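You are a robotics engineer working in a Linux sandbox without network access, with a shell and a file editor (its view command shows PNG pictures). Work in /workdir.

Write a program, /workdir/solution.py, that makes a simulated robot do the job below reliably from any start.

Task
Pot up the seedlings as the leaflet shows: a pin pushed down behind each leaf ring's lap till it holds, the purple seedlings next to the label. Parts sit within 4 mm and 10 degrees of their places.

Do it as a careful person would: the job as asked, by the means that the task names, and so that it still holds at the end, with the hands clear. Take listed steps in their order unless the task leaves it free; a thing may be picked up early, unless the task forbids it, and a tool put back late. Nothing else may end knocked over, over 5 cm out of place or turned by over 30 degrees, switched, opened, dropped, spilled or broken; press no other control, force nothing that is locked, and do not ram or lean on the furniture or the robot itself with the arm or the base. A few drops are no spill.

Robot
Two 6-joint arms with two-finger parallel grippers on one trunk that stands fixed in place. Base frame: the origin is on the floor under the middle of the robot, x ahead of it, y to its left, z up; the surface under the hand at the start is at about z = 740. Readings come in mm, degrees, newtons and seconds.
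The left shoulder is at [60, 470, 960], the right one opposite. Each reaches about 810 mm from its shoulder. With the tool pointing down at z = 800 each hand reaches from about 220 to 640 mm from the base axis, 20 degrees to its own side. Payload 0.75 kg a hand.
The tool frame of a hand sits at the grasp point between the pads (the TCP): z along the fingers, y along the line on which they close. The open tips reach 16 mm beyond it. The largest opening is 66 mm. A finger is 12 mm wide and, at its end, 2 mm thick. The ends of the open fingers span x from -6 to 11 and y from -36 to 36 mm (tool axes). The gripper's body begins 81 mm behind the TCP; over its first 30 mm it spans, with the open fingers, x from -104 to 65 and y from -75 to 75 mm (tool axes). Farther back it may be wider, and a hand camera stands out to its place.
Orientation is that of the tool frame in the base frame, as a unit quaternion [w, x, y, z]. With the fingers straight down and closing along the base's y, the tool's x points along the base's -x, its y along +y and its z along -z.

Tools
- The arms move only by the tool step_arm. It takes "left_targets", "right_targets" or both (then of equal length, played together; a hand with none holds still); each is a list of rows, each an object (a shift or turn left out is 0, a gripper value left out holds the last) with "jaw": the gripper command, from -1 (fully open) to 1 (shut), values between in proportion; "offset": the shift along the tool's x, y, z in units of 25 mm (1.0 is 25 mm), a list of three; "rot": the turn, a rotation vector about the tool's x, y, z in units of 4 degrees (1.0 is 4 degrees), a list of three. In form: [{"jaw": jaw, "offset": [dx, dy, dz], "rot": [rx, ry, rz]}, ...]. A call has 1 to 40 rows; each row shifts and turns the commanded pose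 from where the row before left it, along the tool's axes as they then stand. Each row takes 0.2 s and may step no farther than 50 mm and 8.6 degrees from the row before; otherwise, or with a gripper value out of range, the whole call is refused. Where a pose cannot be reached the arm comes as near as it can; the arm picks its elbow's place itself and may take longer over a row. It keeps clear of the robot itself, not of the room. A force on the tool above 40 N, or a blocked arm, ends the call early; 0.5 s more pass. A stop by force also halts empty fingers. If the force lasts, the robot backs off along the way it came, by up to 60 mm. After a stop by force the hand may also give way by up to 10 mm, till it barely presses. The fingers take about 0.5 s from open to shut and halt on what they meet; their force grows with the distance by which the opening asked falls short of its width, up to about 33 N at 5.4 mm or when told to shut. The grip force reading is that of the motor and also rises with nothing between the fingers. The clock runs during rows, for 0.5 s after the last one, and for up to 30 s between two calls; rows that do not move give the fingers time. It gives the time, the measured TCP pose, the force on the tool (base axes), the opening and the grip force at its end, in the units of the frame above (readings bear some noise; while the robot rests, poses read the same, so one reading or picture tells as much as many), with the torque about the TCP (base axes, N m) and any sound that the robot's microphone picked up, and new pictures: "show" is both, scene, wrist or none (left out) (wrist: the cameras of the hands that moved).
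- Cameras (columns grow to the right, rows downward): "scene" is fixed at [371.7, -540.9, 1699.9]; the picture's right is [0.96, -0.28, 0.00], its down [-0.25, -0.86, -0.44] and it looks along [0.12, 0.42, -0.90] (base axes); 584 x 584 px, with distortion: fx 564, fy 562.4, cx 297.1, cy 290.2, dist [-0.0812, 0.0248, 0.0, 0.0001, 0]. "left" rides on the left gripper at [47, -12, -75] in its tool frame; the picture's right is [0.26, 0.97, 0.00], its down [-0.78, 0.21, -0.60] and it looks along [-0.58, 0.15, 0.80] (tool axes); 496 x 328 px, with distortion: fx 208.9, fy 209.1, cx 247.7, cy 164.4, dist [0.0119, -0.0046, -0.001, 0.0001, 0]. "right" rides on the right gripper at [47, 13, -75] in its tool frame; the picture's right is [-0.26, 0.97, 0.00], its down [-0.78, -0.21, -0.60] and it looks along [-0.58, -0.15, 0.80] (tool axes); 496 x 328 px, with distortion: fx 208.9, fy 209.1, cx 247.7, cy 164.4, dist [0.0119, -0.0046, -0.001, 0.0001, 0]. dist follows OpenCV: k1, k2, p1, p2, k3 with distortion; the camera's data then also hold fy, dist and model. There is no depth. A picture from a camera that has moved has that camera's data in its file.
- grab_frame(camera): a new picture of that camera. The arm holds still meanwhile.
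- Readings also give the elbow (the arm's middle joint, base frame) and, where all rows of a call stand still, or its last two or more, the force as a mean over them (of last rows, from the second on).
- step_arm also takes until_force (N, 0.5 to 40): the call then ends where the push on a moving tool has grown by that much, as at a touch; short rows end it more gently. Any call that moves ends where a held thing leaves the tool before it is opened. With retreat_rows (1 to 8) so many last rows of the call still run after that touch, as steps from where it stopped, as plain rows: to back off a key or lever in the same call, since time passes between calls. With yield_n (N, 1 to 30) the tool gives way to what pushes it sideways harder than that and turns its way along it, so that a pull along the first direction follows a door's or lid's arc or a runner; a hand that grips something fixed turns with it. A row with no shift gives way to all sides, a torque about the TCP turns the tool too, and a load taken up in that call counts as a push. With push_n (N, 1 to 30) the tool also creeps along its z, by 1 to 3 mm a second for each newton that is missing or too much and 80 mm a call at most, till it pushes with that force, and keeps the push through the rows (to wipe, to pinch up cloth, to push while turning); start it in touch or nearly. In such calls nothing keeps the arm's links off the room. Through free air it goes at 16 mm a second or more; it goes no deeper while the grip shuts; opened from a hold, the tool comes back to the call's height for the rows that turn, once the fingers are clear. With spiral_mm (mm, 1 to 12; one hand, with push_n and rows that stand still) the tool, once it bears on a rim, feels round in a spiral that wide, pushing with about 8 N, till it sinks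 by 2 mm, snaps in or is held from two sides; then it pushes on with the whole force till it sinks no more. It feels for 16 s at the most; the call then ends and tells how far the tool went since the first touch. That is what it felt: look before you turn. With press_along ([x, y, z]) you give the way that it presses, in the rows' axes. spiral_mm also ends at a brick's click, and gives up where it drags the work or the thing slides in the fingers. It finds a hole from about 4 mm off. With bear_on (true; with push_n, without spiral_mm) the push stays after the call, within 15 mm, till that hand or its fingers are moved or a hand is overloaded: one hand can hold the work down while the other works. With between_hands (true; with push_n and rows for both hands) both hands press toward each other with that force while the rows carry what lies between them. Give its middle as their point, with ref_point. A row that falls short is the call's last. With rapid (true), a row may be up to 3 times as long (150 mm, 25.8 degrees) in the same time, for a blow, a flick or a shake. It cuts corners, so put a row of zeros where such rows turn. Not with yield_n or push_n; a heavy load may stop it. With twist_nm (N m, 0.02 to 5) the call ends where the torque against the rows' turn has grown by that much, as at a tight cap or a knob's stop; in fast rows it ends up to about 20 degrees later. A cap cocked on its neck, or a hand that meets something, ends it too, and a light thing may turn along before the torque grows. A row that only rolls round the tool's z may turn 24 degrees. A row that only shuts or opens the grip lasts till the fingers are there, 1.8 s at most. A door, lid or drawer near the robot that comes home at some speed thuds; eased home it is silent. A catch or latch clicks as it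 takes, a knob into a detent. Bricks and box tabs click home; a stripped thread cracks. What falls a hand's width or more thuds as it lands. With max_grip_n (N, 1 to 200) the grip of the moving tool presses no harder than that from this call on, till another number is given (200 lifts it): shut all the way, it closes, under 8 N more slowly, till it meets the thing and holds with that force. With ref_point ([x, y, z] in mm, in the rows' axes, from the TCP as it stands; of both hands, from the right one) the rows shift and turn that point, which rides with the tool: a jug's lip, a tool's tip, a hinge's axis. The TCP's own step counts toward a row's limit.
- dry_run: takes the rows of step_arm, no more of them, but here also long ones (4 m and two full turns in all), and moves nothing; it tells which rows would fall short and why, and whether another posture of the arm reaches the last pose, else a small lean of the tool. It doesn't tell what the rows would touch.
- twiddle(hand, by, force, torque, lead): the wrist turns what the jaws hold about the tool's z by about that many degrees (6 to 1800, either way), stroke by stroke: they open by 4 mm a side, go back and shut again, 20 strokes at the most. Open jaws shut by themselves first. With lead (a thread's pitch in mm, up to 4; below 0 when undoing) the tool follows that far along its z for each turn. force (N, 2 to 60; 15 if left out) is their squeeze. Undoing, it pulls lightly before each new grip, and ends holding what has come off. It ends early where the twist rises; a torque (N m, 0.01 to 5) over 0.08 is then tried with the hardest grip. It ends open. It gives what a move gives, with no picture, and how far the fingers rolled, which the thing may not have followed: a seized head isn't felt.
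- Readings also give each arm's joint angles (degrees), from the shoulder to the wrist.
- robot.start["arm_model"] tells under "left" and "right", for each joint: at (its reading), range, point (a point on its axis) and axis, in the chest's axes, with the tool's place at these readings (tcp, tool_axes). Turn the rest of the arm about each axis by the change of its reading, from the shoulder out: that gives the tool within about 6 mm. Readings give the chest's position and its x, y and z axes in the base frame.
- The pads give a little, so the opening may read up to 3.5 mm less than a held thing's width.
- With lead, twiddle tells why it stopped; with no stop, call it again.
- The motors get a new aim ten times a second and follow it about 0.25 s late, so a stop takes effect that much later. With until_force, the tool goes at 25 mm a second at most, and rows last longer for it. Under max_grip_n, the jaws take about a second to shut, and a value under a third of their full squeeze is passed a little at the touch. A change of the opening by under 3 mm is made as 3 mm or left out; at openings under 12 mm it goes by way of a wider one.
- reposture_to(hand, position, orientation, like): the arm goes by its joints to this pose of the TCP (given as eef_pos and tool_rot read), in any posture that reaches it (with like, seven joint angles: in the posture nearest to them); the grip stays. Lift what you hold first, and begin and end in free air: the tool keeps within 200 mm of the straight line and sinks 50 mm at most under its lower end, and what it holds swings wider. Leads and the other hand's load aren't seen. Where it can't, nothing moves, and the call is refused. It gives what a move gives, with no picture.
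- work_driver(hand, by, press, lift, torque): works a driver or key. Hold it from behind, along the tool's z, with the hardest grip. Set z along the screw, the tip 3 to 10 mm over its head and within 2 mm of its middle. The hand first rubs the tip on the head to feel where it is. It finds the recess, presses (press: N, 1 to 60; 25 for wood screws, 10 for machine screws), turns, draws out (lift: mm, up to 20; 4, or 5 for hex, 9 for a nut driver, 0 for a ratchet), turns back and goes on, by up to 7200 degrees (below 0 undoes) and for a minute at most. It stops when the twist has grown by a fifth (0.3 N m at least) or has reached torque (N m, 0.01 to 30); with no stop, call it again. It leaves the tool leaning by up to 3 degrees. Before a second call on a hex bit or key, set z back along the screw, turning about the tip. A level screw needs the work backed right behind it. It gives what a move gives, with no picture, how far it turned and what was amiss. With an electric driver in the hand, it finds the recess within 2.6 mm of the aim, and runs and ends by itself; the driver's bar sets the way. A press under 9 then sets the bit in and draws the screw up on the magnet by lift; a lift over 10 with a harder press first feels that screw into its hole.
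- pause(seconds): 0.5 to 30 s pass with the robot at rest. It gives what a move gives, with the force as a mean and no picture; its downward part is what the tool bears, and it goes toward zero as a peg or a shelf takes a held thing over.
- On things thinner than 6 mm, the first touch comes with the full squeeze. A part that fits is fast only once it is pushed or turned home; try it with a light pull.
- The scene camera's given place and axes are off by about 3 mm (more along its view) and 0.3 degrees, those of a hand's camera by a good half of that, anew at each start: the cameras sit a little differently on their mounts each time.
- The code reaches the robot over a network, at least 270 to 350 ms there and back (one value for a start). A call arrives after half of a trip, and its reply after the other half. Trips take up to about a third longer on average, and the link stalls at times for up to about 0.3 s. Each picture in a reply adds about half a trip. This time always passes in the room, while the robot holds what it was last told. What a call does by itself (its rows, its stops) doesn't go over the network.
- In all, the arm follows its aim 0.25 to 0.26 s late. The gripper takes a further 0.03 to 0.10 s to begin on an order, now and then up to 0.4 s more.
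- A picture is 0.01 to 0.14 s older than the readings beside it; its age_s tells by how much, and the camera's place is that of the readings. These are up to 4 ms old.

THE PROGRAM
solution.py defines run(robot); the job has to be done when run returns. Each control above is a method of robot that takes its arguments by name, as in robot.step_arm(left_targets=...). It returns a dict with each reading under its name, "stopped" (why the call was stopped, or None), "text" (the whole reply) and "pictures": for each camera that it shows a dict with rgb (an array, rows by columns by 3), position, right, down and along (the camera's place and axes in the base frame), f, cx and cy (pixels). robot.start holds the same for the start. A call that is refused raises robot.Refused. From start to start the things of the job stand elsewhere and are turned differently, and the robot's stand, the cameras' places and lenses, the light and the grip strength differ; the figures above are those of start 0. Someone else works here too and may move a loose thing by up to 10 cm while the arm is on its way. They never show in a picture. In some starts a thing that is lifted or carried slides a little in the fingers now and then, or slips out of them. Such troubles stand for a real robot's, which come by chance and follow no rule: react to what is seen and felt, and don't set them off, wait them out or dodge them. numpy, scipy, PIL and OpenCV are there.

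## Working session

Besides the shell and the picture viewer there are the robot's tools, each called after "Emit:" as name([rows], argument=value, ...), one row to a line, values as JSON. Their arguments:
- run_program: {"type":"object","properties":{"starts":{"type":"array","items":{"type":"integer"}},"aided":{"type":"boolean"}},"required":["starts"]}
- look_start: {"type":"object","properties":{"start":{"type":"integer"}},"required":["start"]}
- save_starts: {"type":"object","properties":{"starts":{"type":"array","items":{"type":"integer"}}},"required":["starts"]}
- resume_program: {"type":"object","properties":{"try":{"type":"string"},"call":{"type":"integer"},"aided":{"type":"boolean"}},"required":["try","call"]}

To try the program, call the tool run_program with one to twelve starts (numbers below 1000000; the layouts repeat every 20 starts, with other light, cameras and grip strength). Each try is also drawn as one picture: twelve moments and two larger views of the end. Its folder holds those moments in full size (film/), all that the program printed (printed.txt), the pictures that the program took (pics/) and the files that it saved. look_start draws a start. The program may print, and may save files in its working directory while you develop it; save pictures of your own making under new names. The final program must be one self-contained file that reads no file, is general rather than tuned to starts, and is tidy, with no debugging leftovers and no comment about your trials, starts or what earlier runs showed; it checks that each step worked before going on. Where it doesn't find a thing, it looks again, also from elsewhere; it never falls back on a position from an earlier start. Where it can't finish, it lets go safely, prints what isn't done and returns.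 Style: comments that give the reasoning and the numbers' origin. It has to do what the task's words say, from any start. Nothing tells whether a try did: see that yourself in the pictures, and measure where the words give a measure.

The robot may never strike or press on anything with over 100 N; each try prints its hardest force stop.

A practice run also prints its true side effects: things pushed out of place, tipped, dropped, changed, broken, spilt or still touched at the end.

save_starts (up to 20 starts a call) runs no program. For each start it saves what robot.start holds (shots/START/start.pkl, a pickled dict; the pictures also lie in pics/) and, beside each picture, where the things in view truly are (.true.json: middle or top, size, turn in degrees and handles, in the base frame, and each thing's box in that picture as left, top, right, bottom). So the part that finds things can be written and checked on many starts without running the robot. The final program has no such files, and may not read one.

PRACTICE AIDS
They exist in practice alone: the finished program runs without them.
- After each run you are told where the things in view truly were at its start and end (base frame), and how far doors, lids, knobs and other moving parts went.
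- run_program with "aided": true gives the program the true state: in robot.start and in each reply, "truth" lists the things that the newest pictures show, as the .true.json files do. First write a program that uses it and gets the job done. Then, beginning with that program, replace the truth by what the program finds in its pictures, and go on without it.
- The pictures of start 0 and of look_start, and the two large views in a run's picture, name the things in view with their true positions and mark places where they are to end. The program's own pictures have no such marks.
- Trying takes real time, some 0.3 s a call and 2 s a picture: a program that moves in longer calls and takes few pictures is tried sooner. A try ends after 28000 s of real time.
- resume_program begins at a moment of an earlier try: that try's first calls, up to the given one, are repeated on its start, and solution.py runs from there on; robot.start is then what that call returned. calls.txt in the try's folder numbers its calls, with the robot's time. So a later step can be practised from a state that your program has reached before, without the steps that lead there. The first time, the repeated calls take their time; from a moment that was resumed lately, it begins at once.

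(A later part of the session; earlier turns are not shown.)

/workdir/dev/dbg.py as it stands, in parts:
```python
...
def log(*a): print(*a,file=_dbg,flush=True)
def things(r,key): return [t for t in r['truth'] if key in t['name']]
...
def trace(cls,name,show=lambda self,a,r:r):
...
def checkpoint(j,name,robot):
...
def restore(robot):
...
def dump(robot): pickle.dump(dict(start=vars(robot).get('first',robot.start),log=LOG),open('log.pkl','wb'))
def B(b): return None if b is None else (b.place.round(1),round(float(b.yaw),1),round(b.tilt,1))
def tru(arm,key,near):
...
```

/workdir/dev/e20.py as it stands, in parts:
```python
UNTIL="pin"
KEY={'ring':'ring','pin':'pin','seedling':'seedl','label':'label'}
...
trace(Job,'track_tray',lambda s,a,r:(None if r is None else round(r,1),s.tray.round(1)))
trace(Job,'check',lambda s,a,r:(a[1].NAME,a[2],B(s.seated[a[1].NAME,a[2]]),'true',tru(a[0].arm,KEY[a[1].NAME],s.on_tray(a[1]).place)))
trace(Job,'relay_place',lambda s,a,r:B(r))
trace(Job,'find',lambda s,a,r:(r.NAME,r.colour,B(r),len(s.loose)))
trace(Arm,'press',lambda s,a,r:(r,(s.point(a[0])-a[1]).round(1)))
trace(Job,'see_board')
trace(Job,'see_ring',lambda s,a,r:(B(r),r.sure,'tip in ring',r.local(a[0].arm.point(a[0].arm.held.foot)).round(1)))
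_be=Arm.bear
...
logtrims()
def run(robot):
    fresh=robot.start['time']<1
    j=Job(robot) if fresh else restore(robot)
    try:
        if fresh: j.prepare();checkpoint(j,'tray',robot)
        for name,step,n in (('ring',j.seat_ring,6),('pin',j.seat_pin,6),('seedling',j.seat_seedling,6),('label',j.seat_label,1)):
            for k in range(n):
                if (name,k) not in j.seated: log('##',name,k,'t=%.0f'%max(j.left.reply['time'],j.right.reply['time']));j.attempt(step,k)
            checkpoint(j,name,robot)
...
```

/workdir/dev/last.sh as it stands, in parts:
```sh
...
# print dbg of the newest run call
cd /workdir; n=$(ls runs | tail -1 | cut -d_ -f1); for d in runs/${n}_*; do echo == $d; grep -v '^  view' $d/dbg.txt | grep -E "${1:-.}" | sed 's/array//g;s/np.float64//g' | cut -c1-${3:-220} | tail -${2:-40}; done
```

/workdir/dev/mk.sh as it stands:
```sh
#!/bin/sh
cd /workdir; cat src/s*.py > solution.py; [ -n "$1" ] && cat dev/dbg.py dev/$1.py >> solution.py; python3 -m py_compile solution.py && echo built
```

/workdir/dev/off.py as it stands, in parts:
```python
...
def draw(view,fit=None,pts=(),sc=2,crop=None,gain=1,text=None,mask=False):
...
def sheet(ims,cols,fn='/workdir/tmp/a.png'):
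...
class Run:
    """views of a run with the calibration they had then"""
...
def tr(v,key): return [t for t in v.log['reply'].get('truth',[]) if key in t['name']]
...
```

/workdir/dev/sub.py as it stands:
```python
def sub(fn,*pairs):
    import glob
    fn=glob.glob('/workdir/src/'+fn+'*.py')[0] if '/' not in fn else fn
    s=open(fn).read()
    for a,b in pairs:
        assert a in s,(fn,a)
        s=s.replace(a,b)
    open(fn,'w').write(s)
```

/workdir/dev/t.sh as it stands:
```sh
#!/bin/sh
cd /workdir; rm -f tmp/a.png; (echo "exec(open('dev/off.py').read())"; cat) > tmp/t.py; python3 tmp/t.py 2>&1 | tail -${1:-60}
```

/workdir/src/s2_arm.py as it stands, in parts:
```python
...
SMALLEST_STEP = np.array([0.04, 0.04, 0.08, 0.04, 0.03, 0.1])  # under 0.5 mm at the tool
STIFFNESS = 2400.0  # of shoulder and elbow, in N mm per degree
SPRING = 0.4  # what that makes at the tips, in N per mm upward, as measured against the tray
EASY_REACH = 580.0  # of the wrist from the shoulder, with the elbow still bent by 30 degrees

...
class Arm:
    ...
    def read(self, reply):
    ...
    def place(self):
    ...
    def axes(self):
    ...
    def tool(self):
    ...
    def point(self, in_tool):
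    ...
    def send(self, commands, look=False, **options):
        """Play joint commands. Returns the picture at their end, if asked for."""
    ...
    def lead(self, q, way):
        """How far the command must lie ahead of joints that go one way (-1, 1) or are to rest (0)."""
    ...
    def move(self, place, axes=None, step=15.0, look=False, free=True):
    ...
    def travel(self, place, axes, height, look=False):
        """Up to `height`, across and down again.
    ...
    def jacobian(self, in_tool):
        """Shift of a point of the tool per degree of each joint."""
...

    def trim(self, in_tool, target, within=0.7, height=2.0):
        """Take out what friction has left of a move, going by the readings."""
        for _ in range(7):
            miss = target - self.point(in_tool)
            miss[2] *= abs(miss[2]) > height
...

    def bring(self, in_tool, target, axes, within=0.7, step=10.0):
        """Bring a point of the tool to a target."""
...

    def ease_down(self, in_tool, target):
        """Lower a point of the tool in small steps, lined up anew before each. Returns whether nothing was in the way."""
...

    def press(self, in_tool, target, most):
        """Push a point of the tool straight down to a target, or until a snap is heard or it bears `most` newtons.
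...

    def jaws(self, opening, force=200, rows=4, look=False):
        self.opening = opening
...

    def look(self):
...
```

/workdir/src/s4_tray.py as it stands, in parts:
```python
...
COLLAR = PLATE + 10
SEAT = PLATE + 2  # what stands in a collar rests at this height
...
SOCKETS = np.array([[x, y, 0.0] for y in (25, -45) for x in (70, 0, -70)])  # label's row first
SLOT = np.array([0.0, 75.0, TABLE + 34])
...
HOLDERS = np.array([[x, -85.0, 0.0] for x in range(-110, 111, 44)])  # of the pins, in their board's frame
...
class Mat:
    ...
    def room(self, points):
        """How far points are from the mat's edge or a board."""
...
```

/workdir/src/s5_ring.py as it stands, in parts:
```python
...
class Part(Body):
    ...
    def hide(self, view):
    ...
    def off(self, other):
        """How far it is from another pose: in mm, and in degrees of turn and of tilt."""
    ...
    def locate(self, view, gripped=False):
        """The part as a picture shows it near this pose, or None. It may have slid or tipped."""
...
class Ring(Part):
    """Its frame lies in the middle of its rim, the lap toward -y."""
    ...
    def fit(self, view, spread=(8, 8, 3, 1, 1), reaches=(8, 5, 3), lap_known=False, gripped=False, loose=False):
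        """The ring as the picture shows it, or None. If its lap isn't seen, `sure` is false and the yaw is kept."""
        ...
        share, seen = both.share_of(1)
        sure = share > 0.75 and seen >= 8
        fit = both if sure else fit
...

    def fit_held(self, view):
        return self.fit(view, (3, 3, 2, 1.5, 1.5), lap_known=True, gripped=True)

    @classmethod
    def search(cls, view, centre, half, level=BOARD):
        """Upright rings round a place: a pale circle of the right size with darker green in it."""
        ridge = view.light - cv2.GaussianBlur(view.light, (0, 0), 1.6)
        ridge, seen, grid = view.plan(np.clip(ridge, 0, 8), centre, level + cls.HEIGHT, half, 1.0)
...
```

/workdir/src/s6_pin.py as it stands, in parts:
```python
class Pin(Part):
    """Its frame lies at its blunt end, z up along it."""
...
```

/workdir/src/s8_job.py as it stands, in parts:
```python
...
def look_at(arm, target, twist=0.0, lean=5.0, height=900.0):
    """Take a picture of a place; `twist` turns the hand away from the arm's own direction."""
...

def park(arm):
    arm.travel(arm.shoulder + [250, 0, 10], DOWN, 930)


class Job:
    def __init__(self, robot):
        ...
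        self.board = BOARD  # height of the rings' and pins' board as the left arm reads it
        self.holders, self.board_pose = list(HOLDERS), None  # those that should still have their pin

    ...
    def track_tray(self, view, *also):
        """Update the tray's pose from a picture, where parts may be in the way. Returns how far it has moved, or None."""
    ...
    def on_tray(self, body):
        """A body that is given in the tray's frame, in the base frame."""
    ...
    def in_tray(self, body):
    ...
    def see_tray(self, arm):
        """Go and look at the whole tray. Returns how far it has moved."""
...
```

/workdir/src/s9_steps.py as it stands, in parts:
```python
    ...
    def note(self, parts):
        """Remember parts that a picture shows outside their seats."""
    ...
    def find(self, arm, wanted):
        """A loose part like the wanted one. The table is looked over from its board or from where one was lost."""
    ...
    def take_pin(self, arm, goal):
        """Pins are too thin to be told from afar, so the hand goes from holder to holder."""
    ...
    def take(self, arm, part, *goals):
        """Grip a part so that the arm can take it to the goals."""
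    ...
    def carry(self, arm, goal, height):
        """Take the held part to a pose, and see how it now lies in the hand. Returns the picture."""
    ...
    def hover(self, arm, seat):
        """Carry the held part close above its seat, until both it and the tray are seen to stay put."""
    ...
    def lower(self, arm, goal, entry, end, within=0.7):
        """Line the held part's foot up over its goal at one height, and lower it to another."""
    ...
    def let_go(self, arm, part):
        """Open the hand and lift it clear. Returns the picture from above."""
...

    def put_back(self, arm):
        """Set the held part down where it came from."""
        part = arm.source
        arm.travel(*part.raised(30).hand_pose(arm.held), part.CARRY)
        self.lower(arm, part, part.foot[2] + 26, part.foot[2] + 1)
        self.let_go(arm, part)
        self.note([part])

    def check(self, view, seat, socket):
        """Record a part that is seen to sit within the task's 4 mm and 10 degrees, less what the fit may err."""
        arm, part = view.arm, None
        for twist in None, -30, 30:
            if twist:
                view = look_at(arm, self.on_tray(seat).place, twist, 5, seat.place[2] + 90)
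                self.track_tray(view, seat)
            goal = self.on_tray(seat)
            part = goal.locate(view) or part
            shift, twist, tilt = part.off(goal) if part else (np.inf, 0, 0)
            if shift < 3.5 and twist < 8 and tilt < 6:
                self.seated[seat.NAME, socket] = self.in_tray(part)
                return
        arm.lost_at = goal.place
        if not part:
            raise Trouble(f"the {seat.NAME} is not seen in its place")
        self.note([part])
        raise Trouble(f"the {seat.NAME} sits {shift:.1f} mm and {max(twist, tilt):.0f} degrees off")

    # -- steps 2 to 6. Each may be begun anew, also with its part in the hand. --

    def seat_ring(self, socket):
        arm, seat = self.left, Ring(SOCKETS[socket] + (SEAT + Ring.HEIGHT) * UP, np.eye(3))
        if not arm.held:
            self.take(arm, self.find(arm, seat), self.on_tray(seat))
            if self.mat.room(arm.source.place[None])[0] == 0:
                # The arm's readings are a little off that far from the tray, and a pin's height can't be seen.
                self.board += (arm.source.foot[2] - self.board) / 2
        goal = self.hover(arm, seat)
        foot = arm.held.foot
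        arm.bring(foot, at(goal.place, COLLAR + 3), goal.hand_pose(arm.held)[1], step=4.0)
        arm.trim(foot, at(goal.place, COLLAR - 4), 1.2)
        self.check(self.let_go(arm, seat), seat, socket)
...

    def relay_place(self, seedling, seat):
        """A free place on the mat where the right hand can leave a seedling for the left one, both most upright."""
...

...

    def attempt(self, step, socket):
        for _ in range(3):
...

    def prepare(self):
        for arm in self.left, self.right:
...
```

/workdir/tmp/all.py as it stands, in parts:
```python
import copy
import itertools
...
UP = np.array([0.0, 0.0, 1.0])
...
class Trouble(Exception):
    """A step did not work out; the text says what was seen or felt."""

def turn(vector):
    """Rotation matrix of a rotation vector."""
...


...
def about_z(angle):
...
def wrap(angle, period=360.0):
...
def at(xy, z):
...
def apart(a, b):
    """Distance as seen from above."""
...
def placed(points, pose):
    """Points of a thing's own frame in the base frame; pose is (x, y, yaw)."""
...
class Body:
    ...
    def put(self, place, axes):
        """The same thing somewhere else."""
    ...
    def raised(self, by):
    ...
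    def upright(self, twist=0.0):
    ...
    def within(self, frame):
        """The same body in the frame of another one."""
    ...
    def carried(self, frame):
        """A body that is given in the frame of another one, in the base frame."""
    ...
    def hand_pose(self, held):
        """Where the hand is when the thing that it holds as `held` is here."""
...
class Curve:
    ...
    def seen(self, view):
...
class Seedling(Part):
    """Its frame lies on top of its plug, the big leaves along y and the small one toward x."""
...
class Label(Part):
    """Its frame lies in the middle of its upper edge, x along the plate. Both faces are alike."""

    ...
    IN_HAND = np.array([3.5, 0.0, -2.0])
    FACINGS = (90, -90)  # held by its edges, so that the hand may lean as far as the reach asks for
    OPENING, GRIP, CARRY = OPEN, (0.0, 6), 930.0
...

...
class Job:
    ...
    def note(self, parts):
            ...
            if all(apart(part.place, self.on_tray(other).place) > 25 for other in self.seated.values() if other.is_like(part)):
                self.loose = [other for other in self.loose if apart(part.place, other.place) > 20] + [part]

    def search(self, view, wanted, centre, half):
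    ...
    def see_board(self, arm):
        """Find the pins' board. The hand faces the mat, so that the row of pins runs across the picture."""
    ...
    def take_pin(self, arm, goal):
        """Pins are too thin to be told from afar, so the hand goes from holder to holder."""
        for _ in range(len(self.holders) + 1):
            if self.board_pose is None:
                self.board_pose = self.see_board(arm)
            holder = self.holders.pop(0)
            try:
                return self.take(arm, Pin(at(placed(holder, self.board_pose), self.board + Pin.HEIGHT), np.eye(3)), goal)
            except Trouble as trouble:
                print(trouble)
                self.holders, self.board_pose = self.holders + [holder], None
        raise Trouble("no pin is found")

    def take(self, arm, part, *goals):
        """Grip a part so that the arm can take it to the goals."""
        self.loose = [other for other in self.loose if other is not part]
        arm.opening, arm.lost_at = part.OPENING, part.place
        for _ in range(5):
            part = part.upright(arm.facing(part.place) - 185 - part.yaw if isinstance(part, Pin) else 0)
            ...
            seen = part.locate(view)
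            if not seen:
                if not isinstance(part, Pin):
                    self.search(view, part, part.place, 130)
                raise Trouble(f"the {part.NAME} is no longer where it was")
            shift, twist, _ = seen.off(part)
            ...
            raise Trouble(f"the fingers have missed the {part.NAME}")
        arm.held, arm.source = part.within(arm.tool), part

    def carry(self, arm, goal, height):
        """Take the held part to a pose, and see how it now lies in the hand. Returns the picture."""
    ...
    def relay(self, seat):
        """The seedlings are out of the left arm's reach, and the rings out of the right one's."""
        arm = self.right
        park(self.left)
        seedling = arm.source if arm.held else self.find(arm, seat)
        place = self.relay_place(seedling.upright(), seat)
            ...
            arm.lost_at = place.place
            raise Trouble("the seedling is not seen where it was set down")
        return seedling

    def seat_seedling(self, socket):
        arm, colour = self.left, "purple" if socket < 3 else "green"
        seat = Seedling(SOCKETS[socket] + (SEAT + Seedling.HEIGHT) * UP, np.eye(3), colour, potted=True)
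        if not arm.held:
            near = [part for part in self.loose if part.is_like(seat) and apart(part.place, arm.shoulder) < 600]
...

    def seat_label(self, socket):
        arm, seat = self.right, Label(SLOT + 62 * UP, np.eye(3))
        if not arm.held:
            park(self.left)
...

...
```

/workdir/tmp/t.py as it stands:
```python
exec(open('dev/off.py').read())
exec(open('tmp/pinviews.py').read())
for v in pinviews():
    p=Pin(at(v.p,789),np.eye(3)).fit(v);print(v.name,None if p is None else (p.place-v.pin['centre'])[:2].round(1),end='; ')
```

```bash
cd /workdir && for r in 035_start2 036_start6; do sed 's/array//g;s/np.float64//g' runs/$r/dbg.txt | cut -c1-150 | grep -B1 -E "^see_board|^see_ring|^press|^check|TROUBLE|^## " | grep -vE "^--|view|trim|SOUND"; done | head -110
```

```text
CHECKPOINT ring t=376.0
## pin 0 t=376
see_board [424.92 371.98   0.44]
see_ring ((([317.9,  42.6, 788.2]), -178.2, 0.4), False, 'tip in ring', ([  1.1, -22.7,   7.9]))
see_ring ((([317.6,  42.5, 788.7]), -178.2, 1.0), np.False_, 'tip in ring', ([ -0.8, -20.6,  -7.8]))
  bear z 766.6 load 2.1 [-0.6 -0.3 -1.4] lag 0.9 F 5.6 w 1.3
press (True, ([-0.5,  0.2,  5. ]))
check ('ring', 0, (([ 69.3,  26.1, 788.1]), 5.4, 0.5), 'true', ([319.0, 45.0, 771.0], -173.0, 0))
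## pin 1 t=465
see_ring ((([387.7,  43.6, 788.3]), 179.0, 0.4), np.False_, 'tip in ring', ([  0.7, -23.4,   7.2]))
see_ring ((([387.4,  44. , 788.2]), -175.5, 0.4), True, 'tip in ring', ([ -2.3, -20.5,   9.4]))
see_ring ((([387.9,  44.3, 788.8]), -175.5, 1.6), np.False_, 'tip in ring', ([  0.1, -20.7,  -7.8]))
  bear z 766.6 load 1.5 [0.7 0.  0.6] lag 1.5 F 6.4 w 1.3
press (True, ([-0.5,  0.7,  5.1]))
check ('ring', 1, (([  0.6,  26.2, 788.1]), 1.5, 0.5), 'true', ([388.0, 46.0, 771.0], -178.0, 0))
## pin 2 t=682
see_ring ((([459.2,  46.1, 788.6]), -178.4, 0.5), False, 'tip in ring', ([ -0.3, -21.5,   7.4]))
see_ring ((([458.5,  46.5, 788.5]), -178.4, 1.1), np.False_, 'tip in ring', ([ -0.8, -20.8,  -8.1]))
  bear z 768.4 load 1.7 [ 0.8 -0.5 -1.7] lag 1.0 F 6.1 w 1.3
press (True, ([-0.1,  0.7,  6.5]))
check ('ring', 2, (([-70.1,  25.3, 788.1]), -3.1, 0.6), 'true', ([459.0, 48.0, 771.0], 178.0, 0))
## pin 3 t=735
see_ring ((([316.9, 111.6, 788.6]), -177.9, 0.3), True, 'tip in ring', ([ -1. , -20.1,   8.1]))
see_ring ((([315.7, 111.8, 789.2]), -177.9, 1.1), np.False_, 'tip in ring', ([ -1.5, -20.5,  -7.8]))
  bear z 767.1 load 3.2 [0.5 0.1 0.2] lag 3.3 F 8.9 w 1.3
press (True, ([-0.6,  0.1,  5. ]))
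check ('ring', 3, (([ 70.6, -43.3, 788.1]), -1.3, 0.3), 'true', ([317.0, 114.0, 771.0], 179.0, 0))
## pin 4 t=880
see_ring ((([385.9, 114.4, 787.2]), -178.4, 1.0), False, 'tip in ring', ([ -0.4, -21.7,   8.2]))
see_ring ((([386.7, 114.6, 788. ]), -178.4, 1.4), np.False_, 'tip in ring', ([  0.3, -20.7,  -8.4]))
  bear z 767.7 load 1.6 [ 0.3  0.5 -0.9] lag 0.4 F 3.9 w 1.3
press (True, ([-1.6, -0. ,  7.2]))
check ('ring', 4, (([  0.3, -43.5, 786.5]), 1.5, 0.6), 'true', ([387.0, 116.0, 771.0], -179.0, 0))
## pin 5 t=968
see_ring ((([456.5, 115.8, 788.5]), -179.1, 0.7), True, 'tip in ring', ([ -0.7, -18.9,   8.6]))
see_ring ((([456.3, 116.6, 788.7]), -179.1, 0.4), np.False_, 'tip in ring', ([ -0.4, -20.4,  -8. ]))
  bear z 766.9 load 4.1 [-0.9  1.1 -1.7] lag 3.0 F 9.3 w 1.3
press (True, ([-0.6,  0.8,  5.2]))
check ('ring', 5, (([-70., -45., 788.]), -5.7, 0.9), 'true', ([458.0, 119.0, 771.0], 175.0, 0))
CHECKPOINT ring t=451.9
## pin 0 t=452
see_board [544.9  382.97  -1.37]
see_ring ((([410. ,  89.4, 788.8]), -179.2, 0.4), False, 'tip in ring', ([  0.5, -20.4,   9.1]))
see_ring ((([409.2,  89.3, 789.1]), -179.2, 0.4), np.False_, 'tip in ring', ([ -0.5, -20.6,  -9.2]))
  bear z 767.4 load 2.2 [0.5 0.6 0.6] lag 2.3 F 6.8 w 1.3
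press (True, ([ 0.6, -0. ,  5.1]))
check ('ring', 0, (([ 69.1,  26.1, 788.6]), 0.0, 0.5), 'true', ([412.0, 96.0, 771.0], -179.0, 0))
## pin 1 t=583
take TROUBLE the pin is no longer where it was
see_board [545.43 382.53  -1.53]
see_ring ((([480.8,  93.3, 788.5]), -178.7, 0.9), False, 'tip in ring', ([  0.5, -20.3,   8. ]))
see_ring ((([478.8,  94.2, 788.7]), -178.8, 0.8), np.False_, 'tip in ring', ([ -1.7, -20.3,  -7.5]))
  bear z 767.6 load 3.9 [-0.7  1.4 -3.1] lag 2.8 F 4.5 w 1.3
press (True, ([ 1.1, -0.8,  8.8]))
track_tray (1.0, ([ 479. ,  118.9, -178.2]))
check ('ring', 1, (([ -0.3,  25.5, 789. ]), -0.0, 0.6), 'true', ([481.0, 99.0, 771.0], 173.0, 0))
## pin 2 t=699
see_ring ((([550. ,  96. , 788.6]), -179.1, 0.6), True, 'tip in ring', ([ -1.1, -20.5,   5.7]))
see_ring ((([549.5,  96. , 788.6]), -179.1, 0.8), np.False_, 'tip in ring', ([ -1. , -21.2, -12.2]))
  bear z 767.7 load 1.2 [-0.2  0.3 -2.9] lag 0.1 F 4.6 w 1.3
press (True, ([ 1.6, -0.1,  5.4]))
check ('ring', 2, (([-69.3,  25.2, 788.8]), -7.6, 0.9), 'true', ([551.0, 102.0, 771.0], 174.0, 0))
## pin 3 t=758
see_ring ((([406.6, 161. , 789. ]), -177.4, 0.4), True, 'tip in ring', ([ -1.5, -19.6,   9.3]))
see_ring ((([406.3, 159.8, 789. ]), -177.4, 0.3), np.False_, 'tip in ring', ([  0.4, -21.2,  -8.2]))
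  bear z 768.1 load 1.5 [0.3 0.1 0.2] lag 1.1 F 5.0 w 1.3
press (True, ([ 0.4, -0.2,  5.6]))
check ('ring', 3, (([ 70.4, -42.7, 788.7]), 0.2, 0.5), 'true', ([407.0, 165.0, 771.0], -177.0, 0))
## pin 4 t=894
see_ring ((([477.5, 162.8, 788.7]), -178.5, 0.3), True, 'tip in ring', ([ -1.2, -21.4,   8.1]))
see_ring ((([475.9, 162.2, 788.1]), -175.4, 0.7), True, 'tip in ring', ([  0.1, -20.5,   9.2]))
see_ring ((([476.9, 161.9, 789.1]), -175.4, 0.7), np.False_, 'tip in ring', ([  0.5, -21.1, -10.1]))
  bear z 768.2 load 2.1 [ 0.3  0.  -0.2] lag 1.8 F 7.5 w 1.0
press (True, ([-0.1, -0.1,  6.7]))
check ('ring', 4, (([  1.6, -43. , 788.5]), 0.5, 0.5), 'true', ([477.0, 168.0, 771.0], -177.0, 0))
## pin 5 t=1087
see_ring ((([546.8, 165.4, 788.4]), 179.4, 0.6), False, 'tip in ring', ([ -1.3, -20.9,   6.7]))
see_ring ((([546.7, 165.5, 788.4]), 179.4, 0.5), np.False_, 'tip in ring', ([  0.3, -20.6,  -8.3]))
  bear z 768.1 load 0.0 [ 1.5 -0.4  1.1] lag -0.0 F 4.7 w 1.3
press (True, ([-0.2,  0.1,  6.4]))
check ('ring', 5, (([-68.2, -44.6, 787.8]), -2.4, 0.2), 'true', ([546.0, 172.0, 771.0], 180.0, 0))
```

```bash
cd /workdir && python3 - <<'E'
exec(open('dev/sub.py').read())
sub('s5',("sure = share > 0.75 and seen >= 8","sure = share > 0.75 and seen >= (4 if lap_known else 8)  # a pin hides half of it"))
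E
dev/t.sh 80 <<'E'
ims=[];err=[]
for name in ['034_start%d'%s for s in range(1,6)]+['035_start2','036_start6']:
    R=Run(name);out=[]
    for n,l in enumerate(R.log):
        if 'let_go/seat_pin' not in l['tag']: continue
        res=[]
        for mode in (0,1):
            v=R[n];p=v.tool.point([4,0,7+40]);t=min(tr(v,'ring'),key=lambda t:apart(t['centre'],p-[0,21,0]));T=tr(v,'tray')[0]
            r=Ring(at(t['centre'],788),about_z(T['yaw']));r=r.put(r.point([0,2.5,0]),r.axes)
            r0=r.fit(v,lap_known=True)
            if mode:
                r0=r0.put(r0.place,r.axes);Pin(r0.point(Ring.POCKET)+18*UP,np.eye(3)).hide(v);r0=r0.fit(v,lap_known=True)
            res.append('%5.1f%s'%(wrap(r0.yaw-t['yaw']),' ' if r0.sure else '?'))
        out.append('(%d) '%wrap(t['yaw']-T['yaw'])+''.join(res))
    print(name,' | '.join(out))
E
```

```text
034_start1 (-1)  -0.2   1.0? | (-1)  -0.4   1.0? | (2)  -0.3  -2.0? | (-1)   0.5   1.0? | (-1)  -0.5   1.0?
034_start2 (1)   0.4  -1.0? | (-3)   1.1   3.0? | (-2)   1.1   2.0? | (3)   1.1  -3.0?
034_start3 (-2)   0.5   2.0? | (5)   0.2  -5.0? | (-1)   0.6   1.0? | (-6)   0.0   6.0? | (-1)   1.2   1.0? | (0)   0.7   0.0?
034_start4 (3)   0.2  -3.0? | (-2)   0.4   2.0? | (-1)  -0.3   1.0? | (0)   0.2  -0.0? | (-3)   0.7   3.0? | (-2)   0.3   2.0?
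034_start5 (-1)   0.2   1.0? | (-1)   0.4   1.0? | (-4)   1.0   4.0?
035_start2 (6)   0.0  -6.0? | (1)   1.2  -1.0? | (-3)   0.5   3.0? | (-2)   1.3   2.0? | (0)   2.2  -0.0? | (-6)   0.9   6.0?
036_start6 (-2)   2.0?  2.0? | (-10)   0.3  10.0? | (-9)   0.3   9.0? | (0)  -1.0   0.0? | (0)  -0.8  -0.0? | (-3)  -0.6   3.0?
```

```bash
cd /workdir && python3 - <<'E'
exec(open('dev/sub.py').read())
sub('s5',("sure = share > 0.75 and seen >= (4 if lap_known else 8)  # a pin hides half of it","sure = seen >= 8 and share > (0.6 if abs(start[5]) < 20 else 0.75)  # less will do where it is expected"))
s=open('src/s2_arm.py').read()
a=s.index('    def ease_down');b=s.index('    def jaws')
s=s[:a]+'''    def press(self, in_tool, target, most, careful=False):
        """Push a point of the tool down to a target, or until a snap is heard or it bears `most` newtons.

        Sending the tool deeper would not do: under load the shoulder lags behind and the wrist
        doesn't, which swings the tips out by half the lag. So the load is put on shoulder and
        elbow in small steps, and the wrist keeps the point over the target. If `careful`, the
        point is lined up by itself before each step. Returns whether it got down to the target.
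        """
        load, self.snapped = 0.0, False
        for _ in range(50):
            if self.snapped or load > most or self.point(in_tool)[2] < target[2]:
                break
            # A step of 1.5 N is one of 2 mm in free air. The shoulder's arc leads inward, so it starts farther out.
            arc = self.jacobian(in_tool)[:, 1]
            aim = target + arc / arc[2]
            if careful:
                self.trim(in_tool, aim, 0.7, np.inf, 3)
            self.bear(in_tool, aim, 1.5 + 1.2 * load)
            load = max((self.command - self.joints - self.lead(self.joints, 1))[1] / self.give(in_tool)[1], 0)
        for rest in np.arange(load - 6, 0, -6):
            self.bear(in_tool, target, rest)
        return self.point(in_tool)[2] < target[2]

    def give(self, in_tool):
        """Degrees by which shoulder and elbow yield to each newton from below."""
        return -np.degrees(self.jacobian(in_tool)[2]) * [0, 1, 1, 0, 0, 0] / STIFFNESS

    def bear(self, in_tool, target, load):
        """One step of `press`: the commands that hold a point over a target against a load."""
        miss, change = (target - self.point(in_tool))[:2], np.zeros(6)
        if np.linalg.norm(miss) > 0.7:
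            change[3:5] = np.linalg.solve(self.jacobian(in_tool)[:2, 3:5], miss)
        way = np.r_[0, 1, 0, np.clip(change[3:5] / 0.1, -1, 1), 0]
        command = self.joints + change + self.lead(self.joints, way) + load * self.give(in_tool)
        self.send([(self.command + command) / 2, command])

'''+s[b:]
s=s.replace("def trim(self, in_tool, target, within=0.7, height=2.0):","def trim(self, in_tool, target, within=0.7, height=2.0, tries=6):").replace("        for _ in range(7):\n            miss = target","        for _ in range(tries):\n            miss = target")
s=s.replace("SPRING = 0.4  # what that makes at the tips, in N per mm upward, as measured against the tray\n","").replace("in N mm per degree\n","in N mm per degree, as measured against the tray\n")
open('src/s2_arm.py','w').write(s)

s=open('src/s9_steps.py').read()
a=s.index('    def put_back');b=s.index('    def relay_place')
s=s[:a]+'''    def put_back(self, arm):
        """Set the held part down where it came from."""
        part = arm.source
        arm.travel(*part.raised(30).hand_pose(arm.held), part.CARRY)
        self.lower(arm, part, part.foot[2] + 26, part.foot[2] + 1)
        self.let_go(arm, part)
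        self.note([part])

    def check(self, view, seat, socket):
        """Record a part that is seen to sit within the task's 4 mm and 10 degrees, less what the fit may err."""
        arm, part = view.arm, None
        self.seated.pop((seat.NAME, socket), None)
        for twist in None, -30, 30:
            if twist:
                view = look_at(arm, self.on_tray(seat).place, twist, 5, seat.place[2] + 90)
                self.track_tray(view, seat)
            goal = self.on_tray(seat)
            part = goal.locate(view) or part
            shift, twist, tilt = part.off(goal) if part else (np.inf, 0, 0)
            if shift < 3.2 and twist < 7 and tilt < 6 and part.sure:
                self.seated[seat.NAME, socket] = self.in_tray(part)
                return
        arm.lost_at = goal.place
        if not part:
            raise Trouble(f"the {seat.NAME} is not seen in its place")
        self.note([part])
        raise Trouble(f"the {seat.NAME} sits {shift:.1f} mm and {max(twist, tilt):.0f} degrees off")

    # -- steps 2 to 6. Each may be begun anew, also with its part in the hand. --

    def seat_ring(self, socket):
        arm, seat = self.left, ring_seat(socket)
        if not arm.held:
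            self.take(arm, self.find(arm, seat), self.on_tray(seat))
            if self.mat.room(arm.source.place[None])[0] == 0:
                # The arm's readings are a little off that far from the tray, and a pin's height can't be seen.
                self.board += (arm.source.foot[2] - self.board) / 2
        goal = self.hover(arm, seat)
        foot = arm.held.foot
        arm.bring(foot, at(goal.place, COLLAR + 3), goal.hand_pose(arm.held)[1], step=4.0)
        arm.trim(foot, at(goal.place, COLLAR - 4), 1.2)
        self.check(self.let_go(arm, seat), seat, socket)

    def see_ring(self, view, ring):
        """The ring under the pin."""
        view.arm.held.carried(view.tool).hide(view)
        return ring.fit(view, (3, 3, 2, 1, 1), lap_known=True)

    def seat_pin(self, socket):
        arm, (high, low) = self.left, Pin.HOVERS
        seat = Pin(Ring.POCKET + (Pin.HEIGHT - Pin.DEPTH) * UP, np.eye(3))  # in the ring's frame
        ring = self.on_tray(self.seated["ring", socket])
        if not arm.held:
            self.take_pin(arm, seat.carried(ring))
        ring = self.see_ring(self.carry(arm, seat.carried(ring).upright().raised(high), Pin.CARRY), ring)
        if not ring or not ring.sure:
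            self.see_tray(arm)
            raise Trouble("the ring's lap is not seen")
        # Over the lap the pin's point can't be told from it, so only the ring is measured again.
        pin, tip = seat.carried(ring).upright(), arm.held.foot
        ring = self.see_ring(arm.move(*pin.raised(low).hand_pose(arm.held), step=8, look=True), ring) or ring
        # Pushed onto the leaf's edge, the pin would throw the ring over. So it is first eased in and looked at.
        if not arm.press(tip, ring.point(Ring.POCKET) - 4 * UP, 3, careful=True):
            raise Trouble("the pin has met the leaf's edge")
        ring = self.see_ring(arm.look(), ring)
        if not ring or ring.tilt > 8 or apart(ring.point(Ring.POCKET), arm.point(tip)) > 2.5:
            raise Trouble("the pin has missed the gap behind the lap")
        # The loose ring turns with the pin, which is therefore pushed down where the lap ought to be.
        home = ring.upright(self.tray[2] - ring.yaw).point(Ring.POCKET) - (Pin.DEPTH + 4.5) * UP
        arm.press(tip, home, 26)
        if not arm.snapped:
            raise Trouble("the pin does not snap in")
        arm.trim(tip, home, 0.8, np.inf, 2)
        self.seated["pin", socket] = seat.carried(ring_seat(socket))
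        self.check(self.let_go(arm, seat), ring_seat(socket), socket)

'''+s[b:]
a=s.index('    def attempt');b=s.index('    def prepare')
s=s[:a]+s[b:]+'''
    def undone(self):
        """What is still to do, in the leaflet's order."""
        return [(name, socket) for name, count in (("ring", 6), ("pin", 6), ("seedling", 6), ("label", 1))
                for socket in range(count) if (name, socket) not in self.seated]

    def work(self):
        failures = collections.Counter()
        while self.undone():
            name, socket = self.undone()[0]
            try:
                for arm in self.left, self.right:
                    if arm.held and arm.held.NAME != name:
                        self.put_back(arm)
                getattr(self, "seat_" + name)(socket)
            except Trouble as trouble:
                print(f"{name} {socket + 1}: {trouble}")
                failures[name, socket] += 1
                if failures[name, socket] > 5:
                    raise
'''
open('src/s9_steps.py','w').write(s)
sub('s1',("import copy","import collections\nimport copy"))
sub('s8',("def park(arm):",'''def ring_seat(socket):
    """Where a ring belongs in the tray's frame: its lap faces the front."""
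    return Ring(SOCKETS[socket] + (SEAT + Ring.HEIGHT) * UP, np.eye(3))


def park(arm):'''))
s=open('dev/e20.py').read()
s=s[:s.index('def run(robot)')]+'''for _n in KEY:
    def _mk(name,f):
        def wrapper(self,k):
            log('##',name,k,'t=%.0f'%max(self.left.reply['time'],self.right.reply['time']))
            try: f(self,k)
            except Trouble as e: log('FAILED',name,k,e);raise
            if not any(n==name for n,_ in self.undone()):
                checkpoint(self,name,self.left.robot)
                if name==UNTIL: raise Done()
        return wrapper
    setattr(Job,'seat_'+_n,_mk(_n,getattr(Job,'seat_'+_n)))
class Done(Exception): pass
def run(robot):
    fresh=robot.start['time']<1
    j=Job(robot) if fresh else restore(robot)
    try:
        if fresh: j.prepare();checkpoint(j,'tray',robot)
        j.work()
        park(j.right);j.see_tray(j.left);park(j.left)
    except Done: pass
    except Trouble as e: log('TROUBLE',e)
    finally: dump(robot)
'''
s=s.replace("lambda s,a,r:(B(r),r.sure,","lambda s,a,r:r and (B(r),r.sure,").replace("trace(Arm,'press',lambda s,a,r:(r,","trace(Arm,'press',lambda s,a,r:(r,s.snapped,")
open('dev/e20.py','w').write(s)
E
sed -i 's/^UNTIL=.*/UNTIL=None/' dev/e20.py; dev/mk.sh e20
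```

```text
built
```

```bash
cd /workdir && python3 - <<'E'
exec(open('dev/sub.py').read())
sub('s1',('''def turn(vector):''','''class Stuck(Trouble):
    """Trouble that another try would only make worse."""


def turn(vector):'''))
sub('s7',("FACINGS = (90, -90)  # held by","FACINGS = (90,)  # held by"),
('''    def fit_held(self, view):
        return self.fit(view, (3, 3, 3, 6, 6, 3))
''','''    def fit_held(self, view):
        return self.fit(view, (3, 3, 3, 6, 6, 3))

    def seen_from(self, place):
        """The same label, with its y pointing away from a place."""
        return self.upright(180 * (self.axes[:, 1] @ (self.place - place) < 0))
'''))
sub('s8',("def park(arm):",'''def seedling_seat(socket):
    return Seedling(SOCKETS[socket] + (SEAT + Seedling.HEIGHT) * UP, np.eye(3), "purple" if socket < 3 else "green", True)


def park(arm):'''),
("self.holders, self.board_pose = list(HOLDERS), None  # those that should still have their pin","self.holders, self.board_pose = itertools.cycle(HOLDERS), None"))
sub('s9',
('''        for _ in range(len(self.holders) + 1):
            if self.board_pose is None:
                self.board_pose = self.see_board(arm)
            holder = self.holders.pop(0)
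            try:
                return self.take(arm, Pin(at(placed(holder, self.board_pose), self.board + Pin.HEIGHT), np.eye(3)), goal)
            except Trouble as trouble:
                print(trouble)
                self.holders, self.board_pose = self.holders + [holder], None
''','''        for _ in HOLDERS:
            if self.board_pose is None:
                self.board_pose = self.see_board(arm)
            holder, self.holder = HOLDERS[self.holder], (self.holder + 1) % len(HOLDERS)
            try:
                return self.take(arm, Pin(at(placed(holder, self.board_pose), self.board + Pin.HEIGHT), np.eye(3)), goal)
            except Trouble:
                self.board_pose = None  # perhaps the board has been moved
'''),
('''        self.loose = [other for other in self.loose if other is not part]
        arm.opening, arm.lost_at = part.OPENING, part.place
''','''        arm.opening, arm.lost_at = part.OPENING, part.place
'''),
('''            if not seen:
                if not isinstance(part, Pin):
''','''            if not seen:
                self.forget(arm.lost_at)
                if not isinstance(part, Pin):
'''),
('''        arm.held, arm.source = part.within(arm.tool), part
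''','''        arm.held, arm.source = part.within(arm.tool), part
        self.forget(arm.lost_at)
'''),
('''                self.loose = [other for other in self.loose if apart(part.place, other.place) > 20] + [part]
''','''                self.forget(part.place)
                self.loose.append(part)

    def forget(self, place):
        self.loose = [part for part in self.loose if apart(part.place, place) > 20]
'''),
('''    def check(self, view, seat, socket):
        """Record a part that is seen to sit within the task's 4 mm and 10 degrees, less what the fit may err."""
        arm, part = view.arm, None
        self.seated.pop((seat.NAME, socket), None)
        for twist in None, -30, 30:
            if twist:
                view = look_at(arm, self.on_tray(seat).place, twist, 5, seat.place[2] + 90)
                self.track_tray(view, seat)
            goal = self.on_tray(seat)
''','''    def check(self, arm, seat, socket, view=None):
        """Record a part that is seen to sit within the task's 4 mm and 10 degrees, less what the fit may err."""
        part = None
        self.seated.pop((seat.NAME, socket), None)
        for twist in 0, -30, 30:
            if twist or not view:
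                view = look_at(arm, self.on_tray(seat).place, twist, 5, seat.place[2] + 90)
                self.track_tray(view, seat)
            goal = self.on_tray(seat)
'''),
('''        if not part:
            raise Trouble(f"the {seat.NAME} is not seen in its place")
''','''        if not part:  # it may lie across its seat, so no other part can go there
            raise Stuck(f"the {seat.NAME} is not seen in its place")
'''),
("self.check(self.let_go(arm, seat), seat, socket)","self.check(arm, seat, socket, self.let_go(arm, seat))"),
("self.check(self.let_go(arm, seat), ring_seat(socket), socket)","self.check(arm, ring_seat(socket), socket, self.let_go(arm, seat))"),
('''            self.see_tray(arm)
            raise Trouble("the ring's lap is not seen")''','''            self.see_tray(arm)
            self.check(arm, ring_seat(socket), socket)
            raise Trouble("the ring's lap is not seen")'''),
('''            raise Trouble("the seedling is not seen where it was set down")
        return seedling''','''            raise Trouble("the seedling is not seen where it was set down")
        self.note([seedling])
        return seedling'''),
('''        arm, colour = self.left, "purple" if socket < 3 else "green"
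        seat = Seedling(SOCKETS[socket] + (SEAT + Seedling.HEIGHT) * UP, np.eye(3), colour, potted=True)
''','''        arm, seat = self.left, seedling_seat(socket)
'''),
('''        arm, seat = self.right, Label(SLOT + 62 * UP, np.eye(3))
''','''        arm = self.right
        seat = self.in_tray(self.on_tray(Label(SLOT + 62 * UP, np.eye(3))).seen_from(arm.shoulder))
'''),
('''            self.see_tray(arm)
            self.take(arm, self.find(arm, seat), self.on_tray(seat))''','''            self.see_tray(arm)
            self.take(arm, self.find(arm, seat).seen_from(arm.shoulder), self.on_tray(seat))'''),
("                if failures[name, socket] > 5:","                if failures[name, socket] > 5 or isinstance(trouble, Stuck):"))
sub('s8',("self.holders, self.board_pose = itertools.cycle(HOLDERS), None","self.board_pose, self.holder = None, 0  # that board, and the holder whose pin is next"))
sub('dev/e20.py',("tru(a[0].arm,KEY[a[1].NAME],s.on_tray(a[1]).place)","tru(a[0],KEY[a[1].NAME],s.on_tray(a[1]).place),'tray',[(t['centre'],t['yaw']) for t in things(a[0].reply,'tray')]"))
E
dev/mk.sh e20; grep -n -B3 "no longer" runs/036_start6/dbg.txt | cut -c1-120; dev/t.sh <<'E'
R=Run('036_start6');ims=[]
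for n,l in enumerate(R.log):
    if 'take_pin' in l['tag'] and n<12: ims.append(draw(R[n],sc=1.1,text=n))
sheet(ims[:6],3)
E
```

```text
built
51-## pin 1 t=583
52-  view 9 _follow/take/take_pin t=588
53-  view 10 _follow/take/take_pin t=591
54:take TROUBLE the pin is no longer where it was
```

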